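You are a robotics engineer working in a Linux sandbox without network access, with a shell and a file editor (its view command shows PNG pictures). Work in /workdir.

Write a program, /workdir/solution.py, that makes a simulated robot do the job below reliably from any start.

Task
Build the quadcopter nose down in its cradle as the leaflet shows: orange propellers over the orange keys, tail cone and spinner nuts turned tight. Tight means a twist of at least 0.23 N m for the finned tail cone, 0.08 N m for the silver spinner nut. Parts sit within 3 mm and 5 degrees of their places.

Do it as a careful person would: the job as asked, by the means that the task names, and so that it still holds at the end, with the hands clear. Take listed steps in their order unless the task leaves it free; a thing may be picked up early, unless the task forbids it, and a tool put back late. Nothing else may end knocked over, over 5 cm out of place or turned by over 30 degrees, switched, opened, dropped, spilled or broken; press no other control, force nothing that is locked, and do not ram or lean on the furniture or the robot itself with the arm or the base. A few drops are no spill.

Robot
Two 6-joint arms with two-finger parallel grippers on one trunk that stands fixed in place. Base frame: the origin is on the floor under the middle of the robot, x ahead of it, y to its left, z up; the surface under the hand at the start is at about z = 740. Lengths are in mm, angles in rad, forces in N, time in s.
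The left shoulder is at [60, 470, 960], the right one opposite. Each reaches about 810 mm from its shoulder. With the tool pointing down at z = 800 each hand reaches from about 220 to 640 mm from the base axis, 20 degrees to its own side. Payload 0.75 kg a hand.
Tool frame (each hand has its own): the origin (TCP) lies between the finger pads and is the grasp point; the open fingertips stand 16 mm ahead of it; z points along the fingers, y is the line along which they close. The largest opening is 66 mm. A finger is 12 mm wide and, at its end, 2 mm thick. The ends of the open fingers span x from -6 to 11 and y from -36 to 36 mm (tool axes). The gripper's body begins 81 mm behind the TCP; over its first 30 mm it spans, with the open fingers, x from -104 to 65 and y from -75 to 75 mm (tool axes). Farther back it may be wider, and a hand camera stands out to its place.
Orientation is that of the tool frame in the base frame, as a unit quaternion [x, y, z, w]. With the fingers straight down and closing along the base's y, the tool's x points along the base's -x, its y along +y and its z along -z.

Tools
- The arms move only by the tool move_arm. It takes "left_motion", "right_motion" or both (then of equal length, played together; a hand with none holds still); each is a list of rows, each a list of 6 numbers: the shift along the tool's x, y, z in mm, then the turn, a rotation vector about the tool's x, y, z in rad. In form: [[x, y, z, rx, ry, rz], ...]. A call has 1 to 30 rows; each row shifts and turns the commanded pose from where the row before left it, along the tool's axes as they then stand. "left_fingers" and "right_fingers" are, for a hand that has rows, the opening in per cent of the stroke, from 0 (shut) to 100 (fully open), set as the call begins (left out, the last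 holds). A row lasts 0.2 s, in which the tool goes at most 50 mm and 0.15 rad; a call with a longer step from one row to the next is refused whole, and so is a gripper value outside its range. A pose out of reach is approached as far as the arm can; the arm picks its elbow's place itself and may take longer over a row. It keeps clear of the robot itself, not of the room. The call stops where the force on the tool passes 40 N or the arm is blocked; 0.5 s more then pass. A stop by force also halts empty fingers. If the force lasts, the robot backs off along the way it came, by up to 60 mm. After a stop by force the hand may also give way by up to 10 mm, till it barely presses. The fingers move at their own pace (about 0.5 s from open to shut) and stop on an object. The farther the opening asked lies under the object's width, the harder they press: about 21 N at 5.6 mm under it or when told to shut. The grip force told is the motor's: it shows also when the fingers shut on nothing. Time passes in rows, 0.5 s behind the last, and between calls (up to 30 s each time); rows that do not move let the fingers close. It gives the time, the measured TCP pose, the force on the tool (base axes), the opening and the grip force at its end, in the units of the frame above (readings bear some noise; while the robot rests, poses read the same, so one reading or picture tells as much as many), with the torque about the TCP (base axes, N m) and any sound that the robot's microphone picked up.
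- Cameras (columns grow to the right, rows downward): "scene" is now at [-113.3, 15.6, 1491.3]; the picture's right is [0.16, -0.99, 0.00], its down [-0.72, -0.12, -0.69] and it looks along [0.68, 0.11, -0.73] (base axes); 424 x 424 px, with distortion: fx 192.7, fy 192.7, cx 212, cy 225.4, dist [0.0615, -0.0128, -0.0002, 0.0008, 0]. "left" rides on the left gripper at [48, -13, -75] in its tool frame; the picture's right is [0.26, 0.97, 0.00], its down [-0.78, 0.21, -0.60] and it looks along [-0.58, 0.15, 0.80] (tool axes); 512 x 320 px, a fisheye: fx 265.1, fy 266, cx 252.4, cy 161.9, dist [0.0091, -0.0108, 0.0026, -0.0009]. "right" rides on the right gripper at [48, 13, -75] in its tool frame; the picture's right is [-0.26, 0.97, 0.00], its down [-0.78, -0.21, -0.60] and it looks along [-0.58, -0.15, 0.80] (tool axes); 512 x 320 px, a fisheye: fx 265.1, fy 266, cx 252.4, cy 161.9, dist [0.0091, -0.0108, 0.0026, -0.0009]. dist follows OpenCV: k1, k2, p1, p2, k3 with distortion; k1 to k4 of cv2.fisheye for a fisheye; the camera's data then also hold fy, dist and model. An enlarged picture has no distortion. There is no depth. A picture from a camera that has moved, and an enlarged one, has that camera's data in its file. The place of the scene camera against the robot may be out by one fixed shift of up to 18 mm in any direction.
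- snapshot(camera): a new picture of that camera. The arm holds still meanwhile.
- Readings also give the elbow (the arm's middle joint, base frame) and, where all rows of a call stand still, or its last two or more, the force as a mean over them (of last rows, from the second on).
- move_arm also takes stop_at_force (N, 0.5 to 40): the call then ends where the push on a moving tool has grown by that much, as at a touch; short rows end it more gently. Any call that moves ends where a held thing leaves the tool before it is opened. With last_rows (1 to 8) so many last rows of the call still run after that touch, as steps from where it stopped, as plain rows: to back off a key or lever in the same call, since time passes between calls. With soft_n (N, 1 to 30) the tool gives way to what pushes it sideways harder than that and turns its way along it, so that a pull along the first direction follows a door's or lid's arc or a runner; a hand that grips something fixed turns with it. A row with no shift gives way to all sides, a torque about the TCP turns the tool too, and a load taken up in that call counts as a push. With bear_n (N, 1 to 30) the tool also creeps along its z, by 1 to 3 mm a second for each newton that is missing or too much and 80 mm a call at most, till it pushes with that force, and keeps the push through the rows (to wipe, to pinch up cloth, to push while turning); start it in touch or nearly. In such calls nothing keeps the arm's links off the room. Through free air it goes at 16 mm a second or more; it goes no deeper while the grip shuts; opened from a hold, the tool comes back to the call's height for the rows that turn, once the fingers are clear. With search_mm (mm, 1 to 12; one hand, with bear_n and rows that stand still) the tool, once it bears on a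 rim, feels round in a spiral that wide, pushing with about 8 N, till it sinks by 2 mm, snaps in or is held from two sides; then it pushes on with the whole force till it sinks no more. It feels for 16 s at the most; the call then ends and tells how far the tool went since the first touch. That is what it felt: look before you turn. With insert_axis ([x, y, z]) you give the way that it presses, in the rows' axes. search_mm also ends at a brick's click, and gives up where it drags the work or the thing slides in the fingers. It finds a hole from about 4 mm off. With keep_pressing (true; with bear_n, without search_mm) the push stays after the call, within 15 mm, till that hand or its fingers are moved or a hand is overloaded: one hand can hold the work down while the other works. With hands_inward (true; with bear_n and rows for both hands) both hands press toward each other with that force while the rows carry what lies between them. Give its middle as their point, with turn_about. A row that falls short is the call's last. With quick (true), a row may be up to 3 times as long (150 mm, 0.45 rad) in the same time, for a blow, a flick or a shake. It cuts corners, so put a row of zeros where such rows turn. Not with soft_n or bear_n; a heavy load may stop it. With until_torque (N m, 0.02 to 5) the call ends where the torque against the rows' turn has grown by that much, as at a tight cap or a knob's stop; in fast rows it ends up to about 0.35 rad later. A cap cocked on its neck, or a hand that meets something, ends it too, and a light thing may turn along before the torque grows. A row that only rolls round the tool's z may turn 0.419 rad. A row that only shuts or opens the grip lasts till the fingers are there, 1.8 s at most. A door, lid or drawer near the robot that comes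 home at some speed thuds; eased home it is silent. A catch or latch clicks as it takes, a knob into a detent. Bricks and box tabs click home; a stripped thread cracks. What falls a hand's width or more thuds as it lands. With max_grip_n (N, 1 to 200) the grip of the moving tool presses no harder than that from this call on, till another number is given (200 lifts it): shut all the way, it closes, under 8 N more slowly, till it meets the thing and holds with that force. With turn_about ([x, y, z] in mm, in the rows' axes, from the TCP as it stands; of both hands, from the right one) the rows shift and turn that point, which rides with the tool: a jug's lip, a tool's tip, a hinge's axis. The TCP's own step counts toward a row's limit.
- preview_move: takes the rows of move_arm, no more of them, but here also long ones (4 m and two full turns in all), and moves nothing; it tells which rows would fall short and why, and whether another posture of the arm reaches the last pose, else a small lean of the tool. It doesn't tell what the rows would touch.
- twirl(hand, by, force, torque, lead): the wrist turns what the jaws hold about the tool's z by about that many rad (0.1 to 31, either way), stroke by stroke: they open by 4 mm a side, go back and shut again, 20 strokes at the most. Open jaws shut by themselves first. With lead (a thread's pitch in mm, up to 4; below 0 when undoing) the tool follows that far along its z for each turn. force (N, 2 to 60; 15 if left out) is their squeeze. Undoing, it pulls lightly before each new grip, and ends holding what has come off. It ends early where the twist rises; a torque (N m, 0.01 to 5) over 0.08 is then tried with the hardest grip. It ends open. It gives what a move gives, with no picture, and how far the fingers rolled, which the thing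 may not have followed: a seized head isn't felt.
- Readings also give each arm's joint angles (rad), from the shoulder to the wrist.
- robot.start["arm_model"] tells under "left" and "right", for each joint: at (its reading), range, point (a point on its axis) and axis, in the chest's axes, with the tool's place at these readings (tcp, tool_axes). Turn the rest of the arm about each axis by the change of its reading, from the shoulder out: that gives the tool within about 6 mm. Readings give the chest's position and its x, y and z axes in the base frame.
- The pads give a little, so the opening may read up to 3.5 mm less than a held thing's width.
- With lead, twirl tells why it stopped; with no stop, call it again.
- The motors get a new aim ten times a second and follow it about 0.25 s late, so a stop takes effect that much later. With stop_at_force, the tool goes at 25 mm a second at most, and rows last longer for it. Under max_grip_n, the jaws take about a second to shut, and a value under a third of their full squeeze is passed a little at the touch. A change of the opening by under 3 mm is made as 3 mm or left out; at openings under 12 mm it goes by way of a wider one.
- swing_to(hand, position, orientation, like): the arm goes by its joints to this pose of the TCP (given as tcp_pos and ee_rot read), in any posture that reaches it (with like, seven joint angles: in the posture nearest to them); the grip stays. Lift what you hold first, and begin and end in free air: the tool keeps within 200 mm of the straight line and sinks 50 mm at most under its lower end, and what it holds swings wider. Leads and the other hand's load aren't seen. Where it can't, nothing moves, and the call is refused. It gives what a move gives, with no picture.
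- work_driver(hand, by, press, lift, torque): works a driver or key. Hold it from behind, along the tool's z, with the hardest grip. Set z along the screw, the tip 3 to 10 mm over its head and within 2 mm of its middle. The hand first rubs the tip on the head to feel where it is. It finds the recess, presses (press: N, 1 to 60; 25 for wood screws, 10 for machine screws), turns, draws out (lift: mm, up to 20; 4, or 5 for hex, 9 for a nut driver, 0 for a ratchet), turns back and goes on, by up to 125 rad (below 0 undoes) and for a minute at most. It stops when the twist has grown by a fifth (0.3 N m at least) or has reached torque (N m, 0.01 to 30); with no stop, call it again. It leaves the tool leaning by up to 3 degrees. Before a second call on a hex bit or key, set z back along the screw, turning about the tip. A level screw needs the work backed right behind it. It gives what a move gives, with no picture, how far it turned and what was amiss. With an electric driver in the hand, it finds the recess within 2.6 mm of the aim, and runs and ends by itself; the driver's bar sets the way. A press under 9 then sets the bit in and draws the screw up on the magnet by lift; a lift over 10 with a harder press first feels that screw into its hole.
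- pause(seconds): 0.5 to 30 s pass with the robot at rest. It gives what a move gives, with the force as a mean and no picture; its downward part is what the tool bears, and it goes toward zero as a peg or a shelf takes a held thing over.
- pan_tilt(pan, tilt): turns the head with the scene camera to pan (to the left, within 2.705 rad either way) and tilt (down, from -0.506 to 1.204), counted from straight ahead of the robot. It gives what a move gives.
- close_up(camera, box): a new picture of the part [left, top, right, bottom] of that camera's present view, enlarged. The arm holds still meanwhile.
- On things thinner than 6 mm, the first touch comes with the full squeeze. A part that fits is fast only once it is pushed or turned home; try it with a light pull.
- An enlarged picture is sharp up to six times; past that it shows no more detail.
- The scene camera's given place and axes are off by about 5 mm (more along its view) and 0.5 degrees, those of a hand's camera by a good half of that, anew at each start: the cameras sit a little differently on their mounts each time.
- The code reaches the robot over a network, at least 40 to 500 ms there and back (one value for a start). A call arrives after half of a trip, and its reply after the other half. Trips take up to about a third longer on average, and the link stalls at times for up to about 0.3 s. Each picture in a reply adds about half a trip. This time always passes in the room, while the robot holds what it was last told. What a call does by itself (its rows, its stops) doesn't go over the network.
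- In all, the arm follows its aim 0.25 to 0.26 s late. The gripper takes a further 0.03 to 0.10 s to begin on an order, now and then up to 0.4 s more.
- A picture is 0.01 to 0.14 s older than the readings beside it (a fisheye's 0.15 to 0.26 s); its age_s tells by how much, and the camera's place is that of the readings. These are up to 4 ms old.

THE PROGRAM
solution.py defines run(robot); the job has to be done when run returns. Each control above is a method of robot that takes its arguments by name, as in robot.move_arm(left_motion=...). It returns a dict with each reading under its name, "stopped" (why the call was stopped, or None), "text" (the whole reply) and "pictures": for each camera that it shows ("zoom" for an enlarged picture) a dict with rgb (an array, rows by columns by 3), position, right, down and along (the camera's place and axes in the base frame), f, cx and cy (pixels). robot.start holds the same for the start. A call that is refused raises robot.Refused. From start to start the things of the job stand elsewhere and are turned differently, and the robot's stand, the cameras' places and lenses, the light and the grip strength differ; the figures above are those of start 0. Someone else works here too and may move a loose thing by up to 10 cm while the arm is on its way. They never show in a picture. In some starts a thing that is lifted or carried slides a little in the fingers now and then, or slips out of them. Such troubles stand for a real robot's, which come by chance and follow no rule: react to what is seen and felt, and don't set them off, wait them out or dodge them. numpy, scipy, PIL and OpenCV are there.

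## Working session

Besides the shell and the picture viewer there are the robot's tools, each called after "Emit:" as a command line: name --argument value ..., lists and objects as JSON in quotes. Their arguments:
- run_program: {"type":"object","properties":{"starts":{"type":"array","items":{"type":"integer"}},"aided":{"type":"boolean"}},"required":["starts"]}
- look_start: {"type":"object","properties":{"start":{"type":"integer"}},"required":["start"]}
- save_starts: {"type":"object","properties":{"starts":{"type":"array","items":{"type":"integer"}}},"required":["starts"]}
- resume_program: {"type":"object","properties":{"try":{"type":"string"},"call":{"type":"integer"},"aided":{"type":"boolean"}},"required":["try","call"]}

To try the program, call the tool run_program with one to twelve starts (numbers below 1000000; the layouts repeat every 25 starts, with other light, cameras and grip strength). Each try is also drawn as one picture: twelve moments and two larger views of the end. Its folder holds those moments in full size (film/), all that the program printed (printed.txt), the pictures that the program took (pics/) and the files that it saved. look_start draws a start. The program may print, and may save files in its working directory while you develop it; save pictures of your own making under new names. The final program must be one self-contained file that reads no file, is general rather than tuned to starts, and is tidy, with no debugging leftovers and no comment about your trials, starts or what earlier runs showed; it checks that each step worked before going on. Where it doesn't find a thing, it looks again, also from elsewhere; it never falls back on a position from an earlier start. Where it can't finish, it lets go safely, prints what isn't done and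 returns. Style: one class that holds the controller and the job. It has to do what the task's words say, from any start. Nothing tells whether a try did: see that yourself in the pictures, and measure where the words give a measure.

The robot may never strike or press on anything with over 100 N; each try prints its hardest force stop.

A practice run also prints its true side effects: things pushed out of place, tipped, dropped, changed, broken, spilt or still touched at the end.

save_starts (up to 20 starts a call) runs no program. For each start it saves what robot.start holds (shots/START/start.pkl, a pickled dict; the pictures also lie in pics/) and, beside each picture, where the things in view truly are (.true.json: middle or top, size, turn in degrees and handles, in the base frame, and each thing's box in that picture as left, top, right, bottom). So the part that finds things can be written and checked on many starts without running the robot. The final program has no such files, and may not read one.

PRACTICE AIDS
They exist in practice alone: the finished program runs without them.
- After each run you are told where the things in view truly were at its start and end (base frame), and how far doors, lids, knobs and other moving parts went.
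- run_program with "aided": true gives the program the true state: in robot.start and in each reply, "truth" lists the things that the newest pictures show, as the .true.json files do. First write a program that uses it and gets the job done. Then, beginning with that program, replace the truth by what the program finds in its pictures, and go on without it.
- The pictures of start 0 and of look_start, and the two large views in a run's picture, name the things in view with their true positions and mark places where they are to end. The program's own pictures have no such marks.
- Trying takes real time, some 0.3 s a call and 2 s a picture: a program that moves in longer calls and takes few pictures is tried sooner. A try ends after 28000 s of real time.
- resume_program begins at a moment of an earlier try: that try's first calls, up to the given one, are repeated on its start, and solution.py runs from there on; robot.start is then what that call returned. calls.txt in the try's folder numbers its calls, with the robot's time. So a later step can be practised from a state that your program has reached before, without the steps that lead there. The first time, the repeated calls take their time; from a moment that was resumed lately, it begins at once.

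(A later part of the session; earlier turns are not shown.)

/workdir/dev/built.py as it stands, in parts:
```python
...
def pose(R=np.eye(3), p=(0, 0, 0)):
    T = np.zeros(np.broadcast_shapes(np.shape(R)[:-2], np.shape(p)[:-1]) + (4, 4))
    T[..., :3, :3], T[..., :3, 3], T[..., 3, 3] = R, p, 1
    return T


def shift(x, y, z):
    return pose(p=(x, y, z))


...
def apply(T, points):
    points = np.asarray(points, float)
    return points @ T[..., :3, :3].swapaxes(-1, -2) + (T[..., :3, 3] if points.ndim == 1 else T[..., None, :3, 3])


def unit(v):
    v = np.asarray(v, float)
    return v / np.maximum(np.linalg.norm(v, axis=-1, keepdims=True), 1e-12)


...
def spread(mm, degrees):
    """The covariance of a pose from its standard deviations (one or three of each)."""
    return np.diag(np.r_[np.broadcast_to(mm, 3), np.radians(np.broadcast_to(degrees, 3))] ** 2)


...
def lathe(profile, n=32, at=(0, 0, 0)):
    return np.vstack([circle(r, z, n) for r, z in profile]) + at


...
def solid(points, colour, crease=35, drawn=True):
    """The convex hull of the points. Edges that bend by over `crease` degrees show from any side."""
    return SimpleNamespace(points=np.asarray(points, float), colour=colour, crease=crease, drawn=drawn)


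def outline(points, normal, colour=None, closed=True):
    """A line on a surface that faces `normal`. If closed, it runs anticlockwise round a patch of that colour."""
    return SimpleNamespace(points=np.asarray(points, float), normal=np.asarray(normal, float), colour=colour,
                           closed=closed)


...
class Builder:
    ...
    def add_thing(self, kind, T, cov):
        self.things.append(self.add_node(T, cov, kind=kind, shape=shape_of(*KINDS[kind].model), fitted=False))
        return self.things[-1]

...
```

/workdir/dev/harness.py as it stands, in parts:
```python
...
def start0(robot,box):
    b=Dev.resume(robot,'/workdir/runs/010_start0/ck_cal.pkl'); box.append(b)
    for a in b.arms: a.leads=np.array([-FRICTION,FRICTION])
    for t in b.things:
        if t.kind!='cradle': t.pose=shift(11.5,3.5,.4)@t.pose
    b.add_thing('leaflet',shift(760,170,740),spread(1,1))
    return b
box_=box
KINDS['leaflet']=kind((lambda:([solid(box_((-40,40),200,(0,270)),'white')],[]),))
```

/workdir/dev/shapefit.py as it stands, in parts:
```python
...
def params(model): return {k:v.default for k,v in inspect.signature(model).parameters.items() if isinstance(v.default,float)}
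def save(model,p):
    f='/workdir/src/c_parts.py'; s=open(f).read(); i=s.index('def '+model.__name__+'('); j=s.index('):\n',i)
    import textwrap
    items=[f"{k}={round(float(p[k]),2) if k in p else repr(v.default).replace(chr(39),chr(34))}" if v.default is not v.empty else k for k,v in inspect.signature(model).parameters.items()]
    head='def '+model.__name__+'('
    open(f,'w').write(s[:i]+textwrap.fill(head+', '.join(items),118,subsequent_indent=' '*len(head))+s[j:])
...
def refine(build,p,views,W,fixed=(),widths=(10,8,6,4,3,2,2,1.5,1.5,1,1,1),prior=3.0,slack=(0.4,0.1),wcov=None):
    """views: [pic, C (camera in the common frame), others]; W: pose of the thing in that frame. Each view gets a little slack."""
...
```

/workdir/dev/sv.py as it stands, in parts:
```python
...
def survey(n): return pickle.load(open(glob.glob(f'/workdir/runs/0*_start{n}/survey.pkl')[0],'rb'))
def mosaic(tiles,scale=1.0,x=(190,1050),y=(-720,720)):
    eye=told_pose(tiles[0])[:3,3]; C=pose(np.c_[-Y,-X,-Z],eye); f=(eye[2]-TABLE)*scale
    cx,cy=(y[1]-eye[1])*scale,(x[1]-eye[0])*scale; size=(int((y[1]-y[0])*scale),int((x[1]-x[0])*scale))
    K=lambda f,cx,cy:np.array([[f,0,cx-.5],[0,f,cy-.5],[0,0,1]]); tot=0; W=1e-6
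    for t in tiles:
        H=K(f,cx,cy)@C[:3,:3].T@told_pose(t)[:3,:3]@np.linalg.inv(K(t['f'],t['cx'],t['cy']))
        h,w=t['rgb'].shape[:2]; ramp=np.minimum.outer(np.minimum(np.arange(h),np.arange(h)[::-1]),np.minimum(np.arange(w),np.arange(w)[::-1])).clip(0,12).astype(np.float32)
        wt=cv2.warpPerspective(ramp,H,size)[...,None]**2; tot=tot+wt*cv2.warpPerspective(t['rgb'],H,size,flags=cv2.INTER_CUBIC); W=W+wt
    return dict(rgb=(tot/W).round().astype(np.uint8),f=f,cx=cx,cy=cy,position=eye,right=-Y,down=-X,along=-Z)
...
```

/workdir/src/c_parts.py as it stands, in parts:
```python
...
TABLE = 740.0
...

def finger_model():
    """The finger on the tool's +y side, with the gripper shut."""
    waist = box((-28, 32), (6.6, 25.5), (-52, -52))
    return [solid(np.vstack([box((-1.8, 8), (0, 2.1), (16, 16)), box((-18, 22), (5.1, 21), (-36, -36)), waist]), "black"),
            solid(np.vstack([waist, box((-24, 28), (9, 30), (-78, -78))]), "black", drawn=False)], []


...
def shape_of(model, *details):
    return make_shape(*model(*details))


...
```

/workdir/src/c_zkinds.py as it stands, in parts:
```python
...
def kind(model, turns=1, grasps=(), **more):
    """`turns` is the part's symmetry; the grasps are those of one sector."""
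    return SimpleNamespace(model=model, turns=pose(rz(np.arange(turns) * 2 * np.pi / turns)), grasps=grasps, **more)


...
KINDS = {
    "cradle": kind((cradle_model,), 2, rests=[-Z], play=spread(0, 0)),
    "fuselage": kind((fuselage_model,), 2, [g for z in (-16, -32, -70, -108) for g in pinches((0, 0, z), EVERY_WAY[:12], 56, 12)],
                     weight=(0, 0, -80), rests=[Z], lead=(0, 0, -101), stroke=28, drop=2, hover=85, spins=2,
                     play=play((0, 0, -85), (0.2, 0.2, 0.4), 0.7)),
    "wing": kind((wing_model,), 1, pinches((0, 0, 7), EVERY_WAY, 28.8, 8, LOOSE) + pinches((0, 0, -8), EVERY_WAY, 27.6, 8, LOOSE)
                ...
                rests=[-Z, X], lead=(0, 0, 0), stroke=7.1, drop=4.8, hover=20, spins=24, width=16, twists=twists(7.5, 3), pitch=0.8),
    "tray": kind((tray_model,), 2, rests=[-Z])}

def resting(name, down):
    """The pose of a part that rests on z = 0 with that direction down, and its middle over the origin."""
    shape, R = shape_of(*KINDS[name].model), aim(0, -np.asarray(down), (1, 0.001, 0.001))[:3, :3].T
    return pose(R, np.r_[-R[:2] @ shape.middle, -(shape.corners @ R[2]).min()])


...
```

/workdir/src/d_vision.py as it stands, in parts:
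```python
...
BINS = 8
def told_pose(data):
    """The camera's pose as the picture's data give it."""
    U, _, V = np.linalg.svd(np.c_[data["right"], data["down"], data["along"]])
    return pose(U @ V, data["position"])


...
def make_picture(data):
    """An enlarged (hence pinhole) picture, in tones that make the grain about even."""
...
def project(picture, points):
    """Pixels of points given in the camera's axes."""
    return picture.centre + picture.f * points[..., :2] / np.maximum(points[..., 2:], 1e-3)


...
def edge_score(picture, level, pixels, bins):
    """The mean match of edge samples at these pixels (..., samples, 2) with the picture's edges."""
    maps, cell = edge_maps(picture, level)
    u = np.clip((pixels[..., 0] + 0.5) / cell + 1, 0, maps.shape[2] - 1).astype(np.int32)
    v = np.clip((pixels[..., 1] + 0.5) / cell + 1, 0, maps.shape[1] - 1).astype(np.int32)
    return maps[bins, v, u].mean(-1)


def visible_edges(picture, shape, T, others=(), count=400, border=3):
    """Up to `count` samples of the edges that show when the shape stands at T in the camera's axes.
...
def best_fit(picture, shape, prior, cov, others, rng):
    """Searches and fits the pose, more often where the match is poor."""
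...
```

View /workdir/v/b.png

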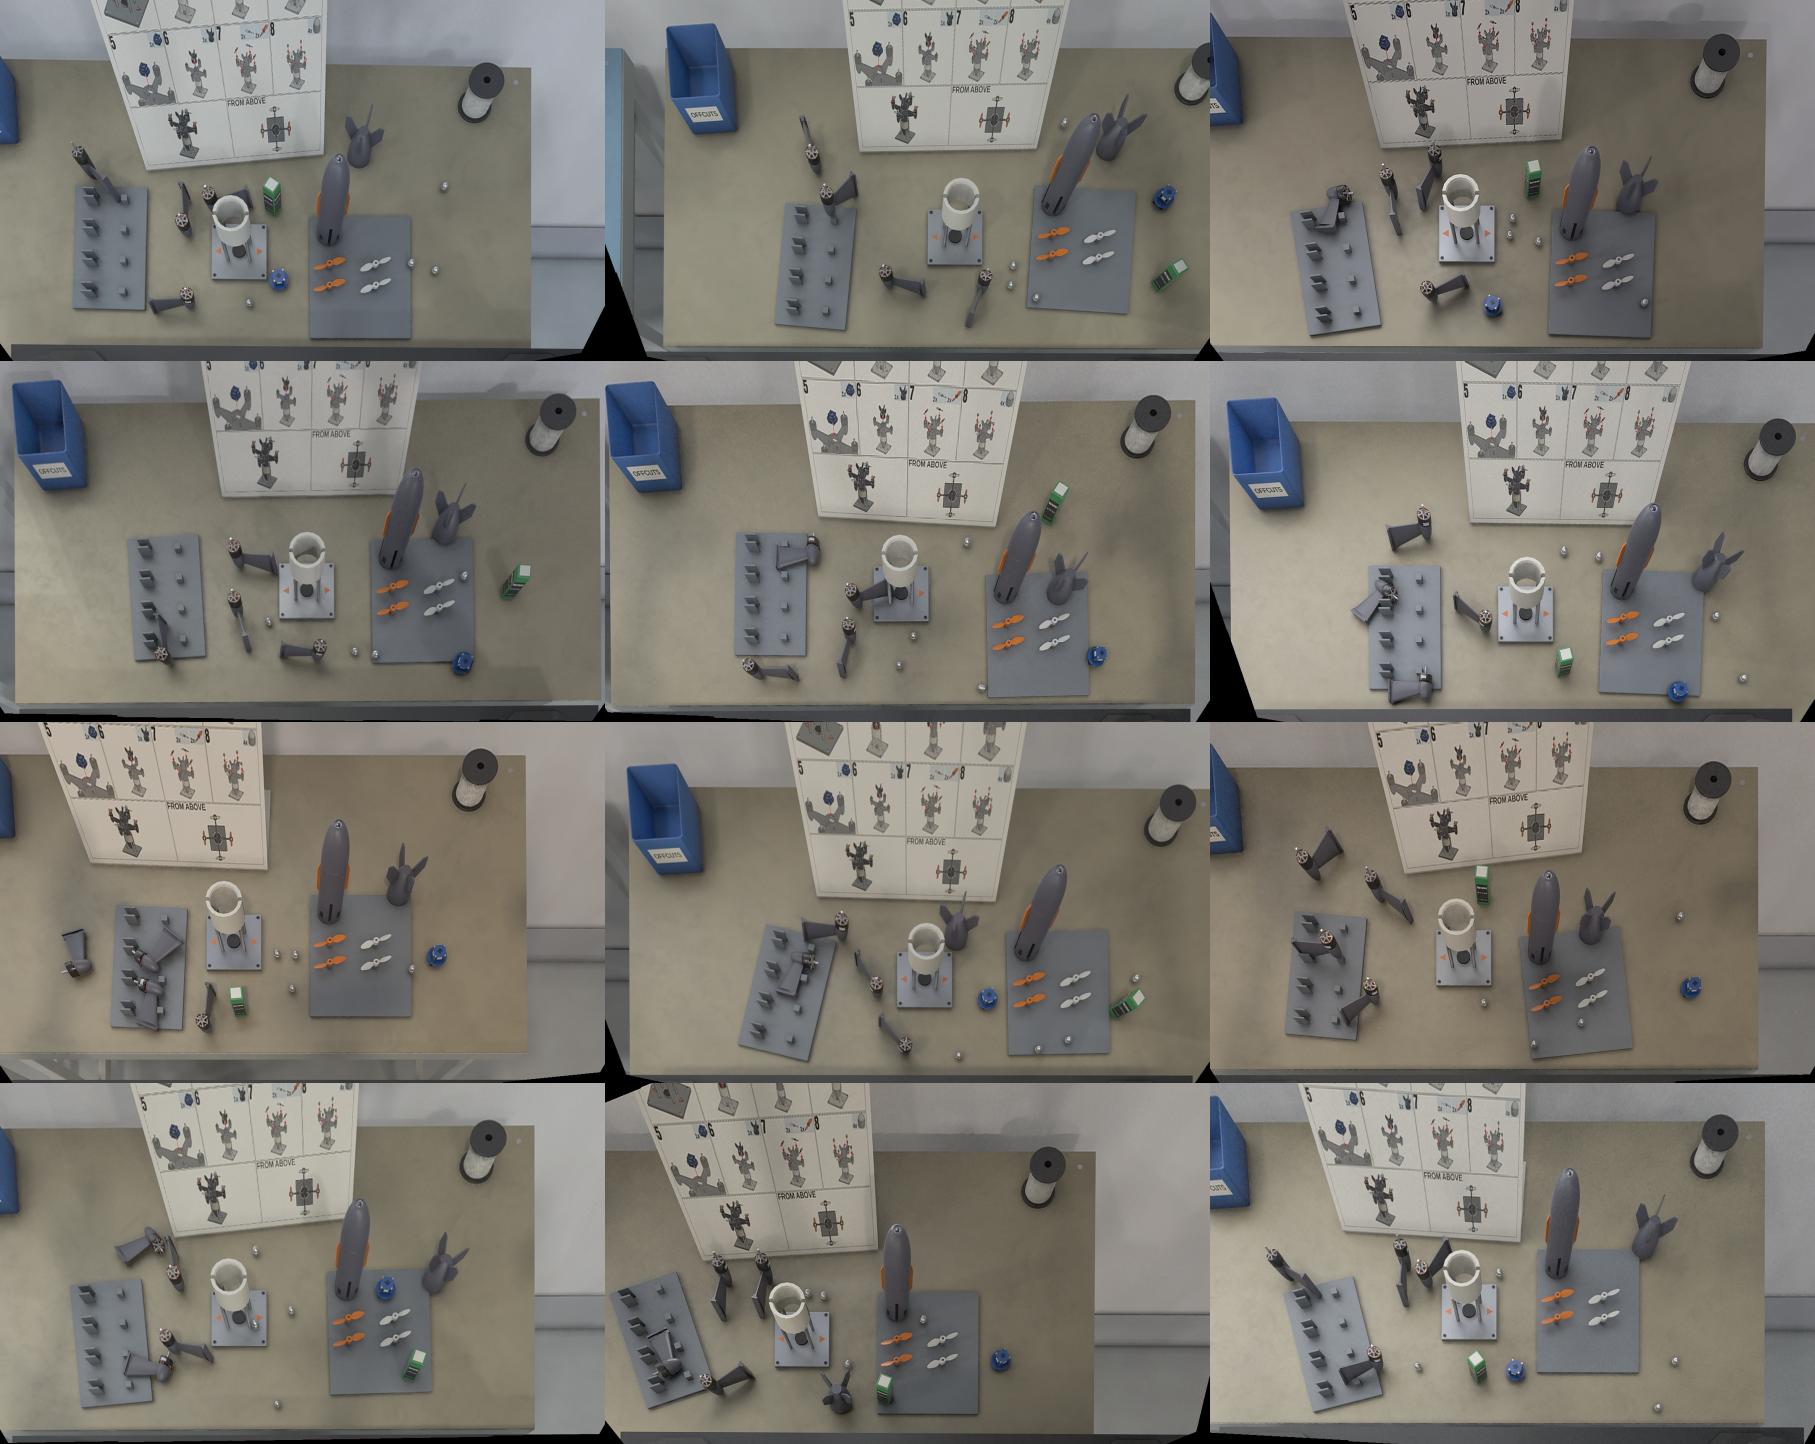

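View /workdir/v/a.png

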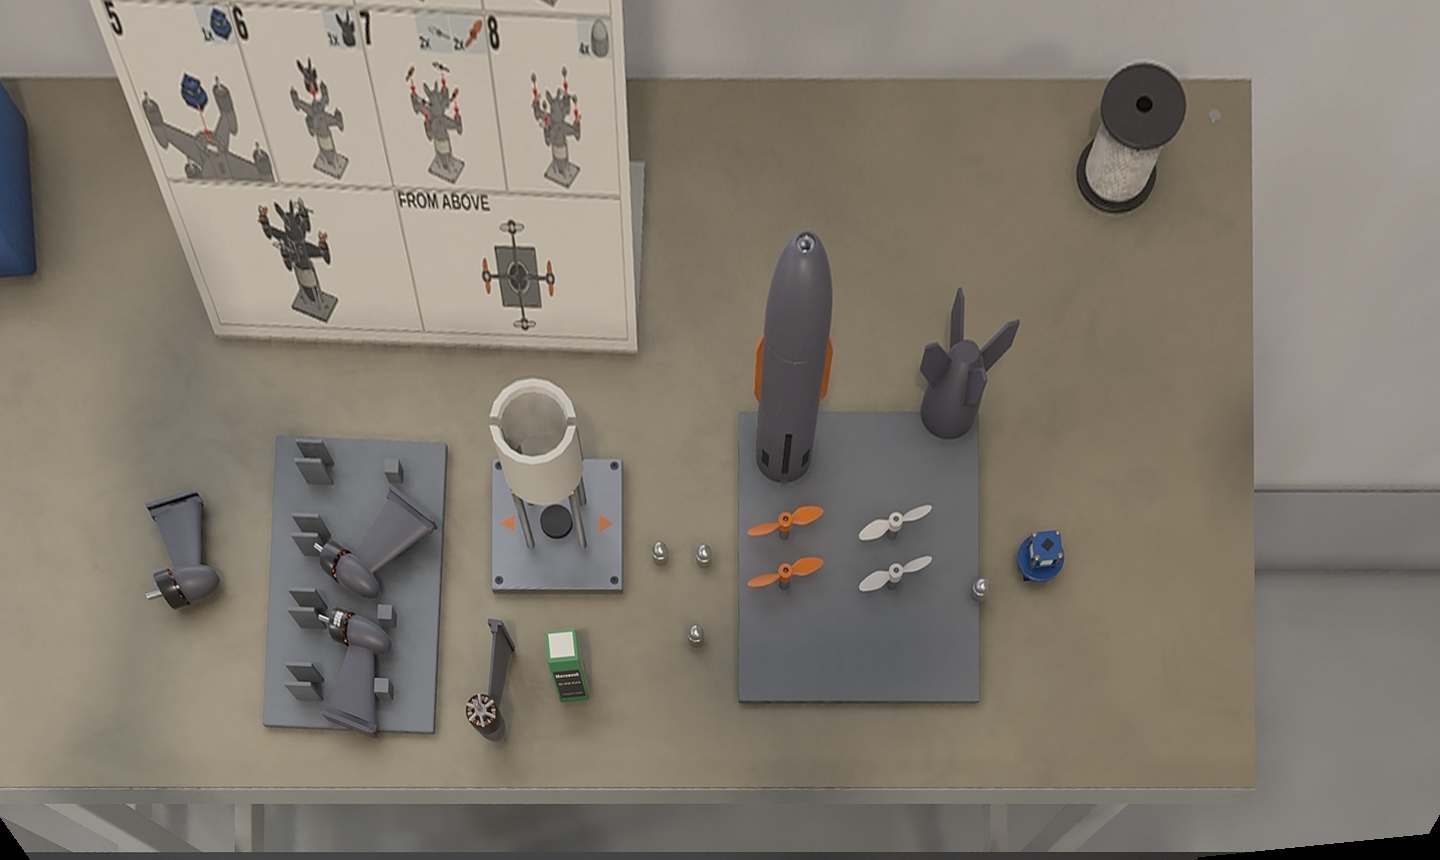

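```bash
cd /workdir; python - <<'E'
p='src/c_parts.py'; s=open(p).read()
s=s.replace('''def finger_model():''','''def post_model():
    """From the top of the post on which a propeller waits."""
    return [solid(lathe([(4.5, -12), (4.5, 0)], 12), "tray"), solid(lathe([(2.5, 0), (2.5, 6)], 12), "steel")], []


def rack_model(top=6.0, pitch=72.0, fin_in=30.0, fin_out=60.0, slot=7.5, fin=11.5, fin_top=30.0, block_at=-35.0,
               block=7.0, block_top=19.0):
    unit_parts = [box((slot, fin), (fin_in, fin_out), (top, fin_top)), box((-fin, -slot), (fin_in, fin_out), (top, fin_top)),
                  box(block, (block_at - block, block_at + block), (top, block_top))]
    return [solid(box(145, 85, (0, top)), "tray")] + [solid(part + X * pitch * k, "tray") for part in unit_parts
                                                      for k in (-1.5, -0.5, 0.5, 1.5)], []


def leaflet_model(half=210.0, lean=70.0, foot=6.0, first=100.0):
    """From the middle of its lower edge; it leans back along x."""
    def across(z):
        return [(lean * z / 266, y, z) for y in (half, -half)]

    board = np.array(across(0) + across(266))
    return ([solid(np.vstack([board, board + 6 * X]), "white"), solid(box((6, 190), half, (0, foot)), None, drawn=False)],
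            [outline(across(first), -X, closed=False)])


def finger_model():''')
open(p,'w').write(s)
p='src/c_zkinds.py'; s=open(p).read()
s=s.replace('''    "tray": kind((tray_model,), 2, rests=[-Z])}''','''    "tray": kind((tray_model,), 2, rests=[-Z]),
    "rack": kind((rack_model,), rests=[-Z]),
    "leaflet": kind((leaflet_model,), rests=[-Z]),
    "post": kind((post_model,))}''')
open(p,'w').write(s)
p='dev/harness.py'; s=open(p).read()
s=s[:s.index("box_=box")]
s=s.replace("b.add_thing('leaflet',shift(760,170,740),spread(1,1))","b.add_thing('leaflet',pose(rz(.1),(668,160,740)),spread(1,1))")
open(p,'w').write(s)
E
cat >> src/d_vision.py <<'E'


# ---------------------------------------------------------------- finding things on the table

def top_view(tiles, eye, low, high):
    """Joins enlarged pictures (picture, camera's pose) into one that looks straight down from the eye on a part of
    the table, a pixel to the millimetre."""
    def lens(f, centre):
        return np.array([[f, 0, centre[0]], [0, f, centre[1]], [0, 0, 1]])

    view = dict(f=eye[2] - TABLE, cx=high[1] - eye[1], cy=high[0] - eye[0], position=eye, right=-Y, down=-X, along=-Z)
    size, total, weights = tuple(np.subtract(high, low)[::-1].astype(int)), 0, 0
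    for picture, C in tiles:
        H = (lens(view["f"], (view["cx"] - 0.5, view["cy"] - 0.5)) @ told_pose(view)[:3, :3].T @ C[:3, :3]
             @ np.linalg.inv(lens(picture.f, picture.centre)))
        ramp = np.minimum.outer(*(np.minimum(np.arange(n), np.arange(n)[::-1]) for n in picture.size[::-1])).clip(0, 12)
        weight = cv2.warpPerspective(ramp.astype(np.float32), H, size)[..., None] ** 2 + 1e-4
        total = total + weight * cv2.warpPerspective(picture.rgb, H, size, flags=cv2.INTER_CUBIC, borderMode=cv2.BORDER_REPLICATE)
        weights = weights + weight
    picture = make_picture(dict(view, rgb=total / weights))
    picture.covered = weights[..., 0] > 1
    return picture


def sweep(picture, shape, rest, turns, spots, level):
    """For each of the spots on the table, the best match of the resting shape with a top view, and its pose there."""
    height, to_camera = picture.told[2, 3] - TABLE, inv(picture.told)
    spots = apply(to_camera, spots) @ (1, 1j, 0)
    rings, scores, poses = np.round(np.arctan(np.abs(spots) / height) / 0.14), np.zeros(len(spots)), np.zeros((len(spots), 4, 4))
    headings = np.linspace(0, 2 * np.pi / turns, int(np.ceil(min(0.7 * shape.radius * 2 * np.pi / turns / 2 ** level, 90))), False)
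    for ring in np.unique(rings):
        i = np.flatnonzero(rings == ring)
        distance, outward = np.abs(spots[i]), unit(np.c_[spots[i].real, spots[i].imag]) @ (1, 1j)
        for heading in headings:
            T = pose(rx(np.pi) @ rz(heading), (distance.mean(), 0, height)) @ rest
            edges = visible_edges(picture, shape, T, count=48, border=-1e4)
            scale = picture.f / apply(T, edges.points)[:, 2]
            pixels = (outward[:, None] * ((edges.pixels - picture.centre) @ (1, 1j) + (distance - distance.mean())[:, None] * scale)
                      + picture.centre @ (1, 1j))
            bins = np.round((np.angle(outward)[:, None] + np.angle(edges.normals @ (1, 1j))) * BINS / np.pi).astype(int) % BINS
            score = edge_score(picture, level, pixels[..., None].view(float), bins)
            j = score > scores[i]
            scores[i[j]] = score[j]
            poses[i[j]] = picture.told @ pose(rz(np.angle(outward[j]))) @ pose(p=np.outer(distance[j] - distance.mean(), X)) @ T
    return scores, poses


def silhouette(picture, shape, T):
    """Which pixels the shape covers when it stands at T in the camera's axes."""
    mask = np.zeros(picture.size[::-1], np.uint8)
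    for hull in shape.hulls:
        points = apply(T, hull.points)
        if points[:, 2].min() > 10:
            cv2.fillConvexPoly(mask, cv2.convexHull(project(picture, points).round().astype(np.int32)), 1)
    return mask
E
cd dev; export OPENBLAS_NUM_THREADS=1; python - <<'E'
s=open('sv.py').read()
s=s[:s.index('def mosaic')]+'''def view(n):
    t=survey(n)['tiles']; return top_view([(make_picture(d),told_pose(d)) for d in t],told_pose(t[0])[:3,3],(200,-720),(1050,720))
'''
open('sv.py','w').write(s)
E
cat > t18.py <<'E'
from sv import *
import shapefit as sf
rng=np.random.default_rng(0)
k=sys.argv[1]; model=KINDS[k].model[0]; sh=shape_of(model); V=[]
for n in range(12):
    t=time.time(); p=view(n); g=np.mgrid[240:820:10,-650:650:10,740:741].reshape(3,-1).T.astype(float)
    if k=='leaflet': g=g[g[:,0]>600]
    sc,P=sweep(p,sh,resting(k,-Z),len(KINDS[k].turns),g,4); best=None
    for i in np.argsort(-sc)[:8]:
        f=best_fit(p,sh,inv(p.told)@P[i],spread((8,8,.1),(.1,.1,4)),[],rng)
        if f and (best is None or f.quality>best.quality): best=f
    W=p.told@best.pose; print(n,round(time.time()-t,1),round(sc.max(),2),round(best.quality,2),W[:3,3],round(np.degrees(np.arctan2(W[1,0],W[0,0]))))
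    V.append((p,inv(best.pose),[]))
P=sf.params(model)
W,ims=sf.refine(model,P,V,np.eye(4),widths=(8,6,5,4,3,3,2,2,1.5,1,1,1),slack=((8,8,.3),(.2,.2,3)),wcov=spread(.05,.02),prior=20)
sf.save(model,P)
cv2.imwrite('/workdir/v/a.png',np.vstack([np.hstack([cv2.resize(i[:,:1000],None,fx=.55,fy=.55,interpolation=cv2.INTER_AREA) for i in ims[r:r+3]]) for r in (0,3)]))
E
python t18.py rack; python t18.py leaflet
```

```text
0 1.9 0.53 0.64 [456.28 454.77 739.99] -1
1 1.8 0.54 0.66 [411.86 215.68 739.98] -5
2 1.8 0.55 0.55 [404.32 418.16 740.01] 9
3 1.6 0.52 0.6 [483.34 320.21 739.96] 4
4 1.5 0.51 0.63 [490.8  321.6  739.98] -1
5 1.8 0.47 0.6 [411.69 254.38 740.04] 0
6 1.5 0.48 0.63 [462.43 363.   739.89] -2
7 1.8 0.5 0.67 [401.45 284.46 740.02] -14
8 1.5 0.5 0.61 [442.25 441.41 739.99] -5
9 1.6 0.51 0.62 [426.83 452.15 739.97] 5
10 1.7 0.51 0.51 [433.77 575.27 740.01] 18
11 1.6 0.52 0.6 [424.98 424.29 739.97] 14
top=0.51 pitch=72.45 fin_in=24.18 fin_out=51.99 slot=9.54 fin=9.57 fin_top=22.89 block_at=-37.63 block=6.81 block_top=13.27
Q [0.9  0.91 0.8  0.9  0.9  0.86 0.89 0.88 0.81 0.9  0.83 0.89] W [0.   0.   0.06] [-0. -0.  1.] maxD [7.87 8.2  1.33 0.72 1.49 0.45]
0 1.4 0.4 0.41 [523.32 168.05 739.98] 5
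1 1.5 0.36 0.41 [ 549.71 -117.75  740.07] 1
2 1.5 0.33 0.43 [565.02  51.51 740.  ] 3
3 1.3 0.31 0.33 [ 515.29 -383.07  740.  ] 1
4 1.3 0.36 0.37 [526.89 -36.94 739.98] -3
5 1.5 0.35 0.41 [ 521.68 -136.    739.92] -1
6 1.3 0.38 0.43 [709.78 281.13 740.  ] 177
7 1.6 0.32 0.59 [628.04  -8.05 739.96] -2
8 1.3 0.31 0.5 [754.41  61.43 740.03] -153
9 1.3 0.32 0.37 [556.84 117.75 739.99] 6
10 1.5 0.29 0.38 [499.54 278.4  740.08] 4
11 1.3 0.37 0.49 [588.44 379.21 739.99] -76
half=209.52 lean=69.57 foot=6.00? first=99.70
Q [0.38 0.41 0.41 0.3  0.33 0.41 0.38 0.6  0.47 0.33 0.39 0.42] W [ 0.    0.   -0.01] [0. 0. 1.] maxD [2.3  0.95 0.5  0.31 0.51 0.39]
```

View /workdir/v/a.png

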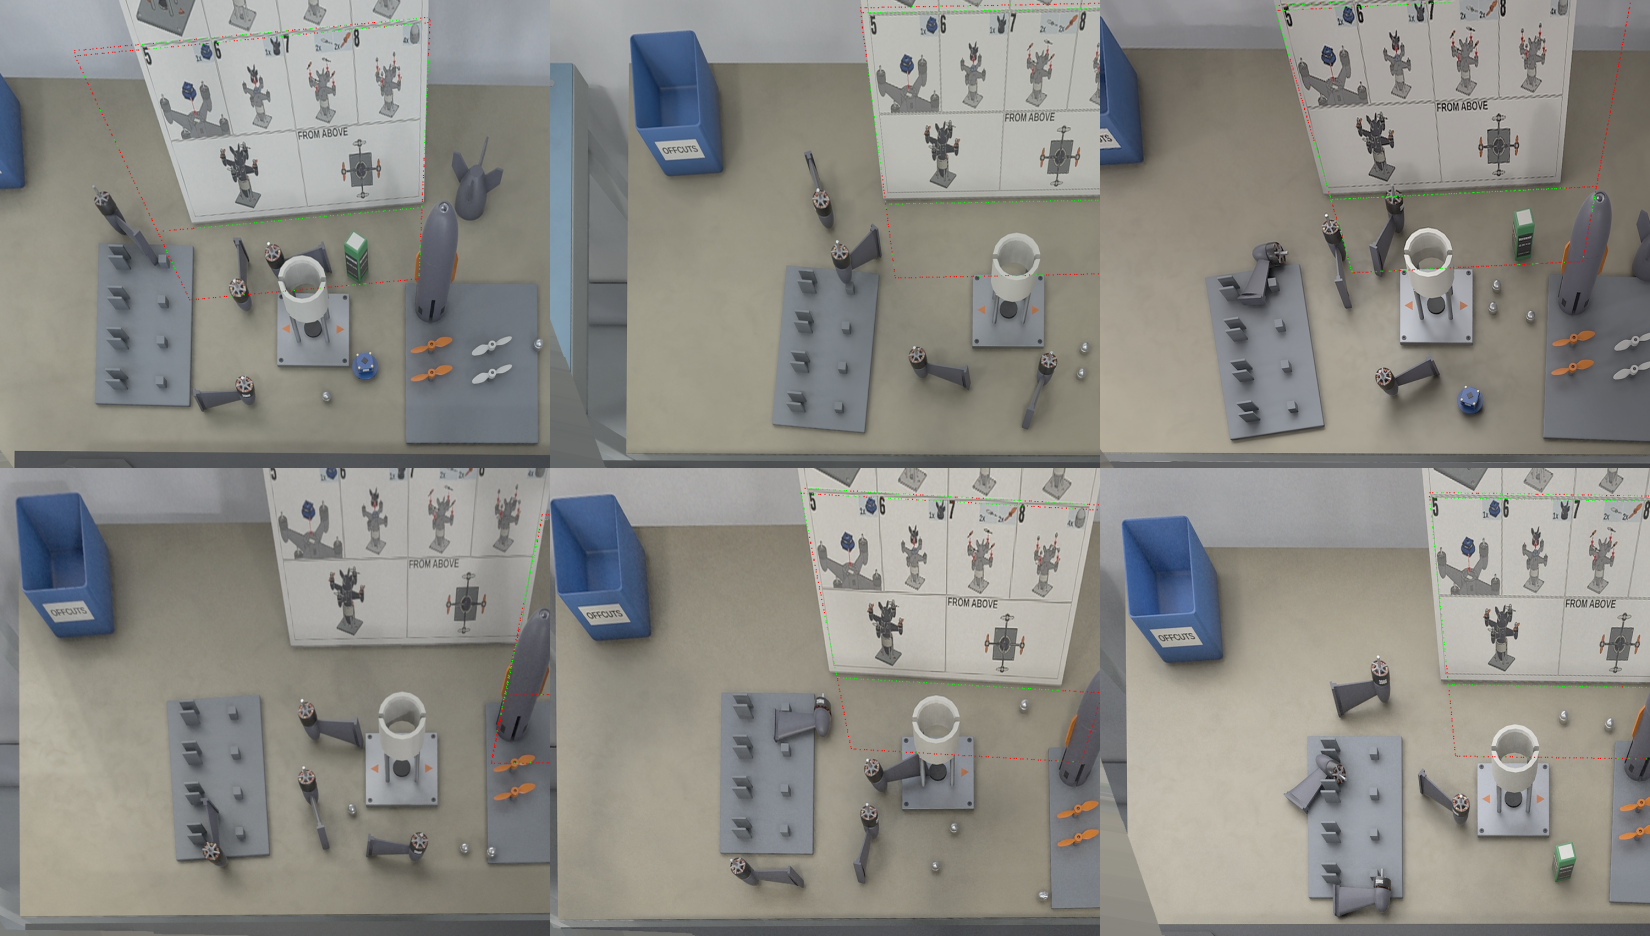

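```bash
cd /workdir; ls; ls src dev; wc -l src/* dev/*.py
```

```text
dev
pics
runs
shots
solution.py
src
start0
v
dev:
__pycache__
bot.py
built.py
cal1.py
cal12.pkl
cal2.py
cal3.py
core.py
fits
fits.py
harness.py
kin.py
models.py
mont.py
params.json
shapefit.py
show.py
sv.py
t1.py
t10.py
t11.py
t12.py
t13.py
t14.py
t15.py
t16.py
t17.py
t18.py
t2.py
t3.py
t4.py
t5.py
t6.py
t7.py
t8.py
t9.py

src:
_head.py
a_geometry.py
b_shapes.py
c_parts.py
c_zkinds.py
d_vision.py
e_estimate.py
f_see.py
g_move.py
h_plan.py
i_handle.py
j_build.py
k_screw.py
    12 src/_head.py
   170 src/a_geometry.py
   190 src/b_shapes.py
   167 src/c_parts.py
    81 src/c_zkinds.py
   269 src/d_vision.py
   140 src/e_estimate.py
   149 src/f_see.py
   190 src/g_move.py
   118 src/h_plan.py
   147 src/i_handle.py
    86 src/j_build.py
    32 src/k_screw.py
    67 dev/bot.py
  1763 dev/built.py
    15 dev/cal1.py
    39 dev/cal2.py
    23 dev/cal3.py
     7 dev/core.py
     7 dev/fits.py
    77 dev/harness.py
    44 dev/kin.py
    24 dev/models.py
    15 dev/mont.py
    72 dev/shapefit.py
    11 dev/show.py
     6 dev/sv.py
     9 dev/t1.py
    22 dev/t10.py
    19 dev/t11.py
     7 dev/t12.py
    28 dev/t13.py
    28 dev/t14.py
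     7 dev/t15.py
    15 dev/t16.py
     6 dev/t17.py
    17 dev/t18.py
    14 dev/t2.py
     4 dev/t3.py
    15 dev/t4.py
    31 dev/t5.py
    46 dev/t6.py
    15 dev/t7.py
     6 dev/t8.py
    14 dev/t9.py
  4224 total
```

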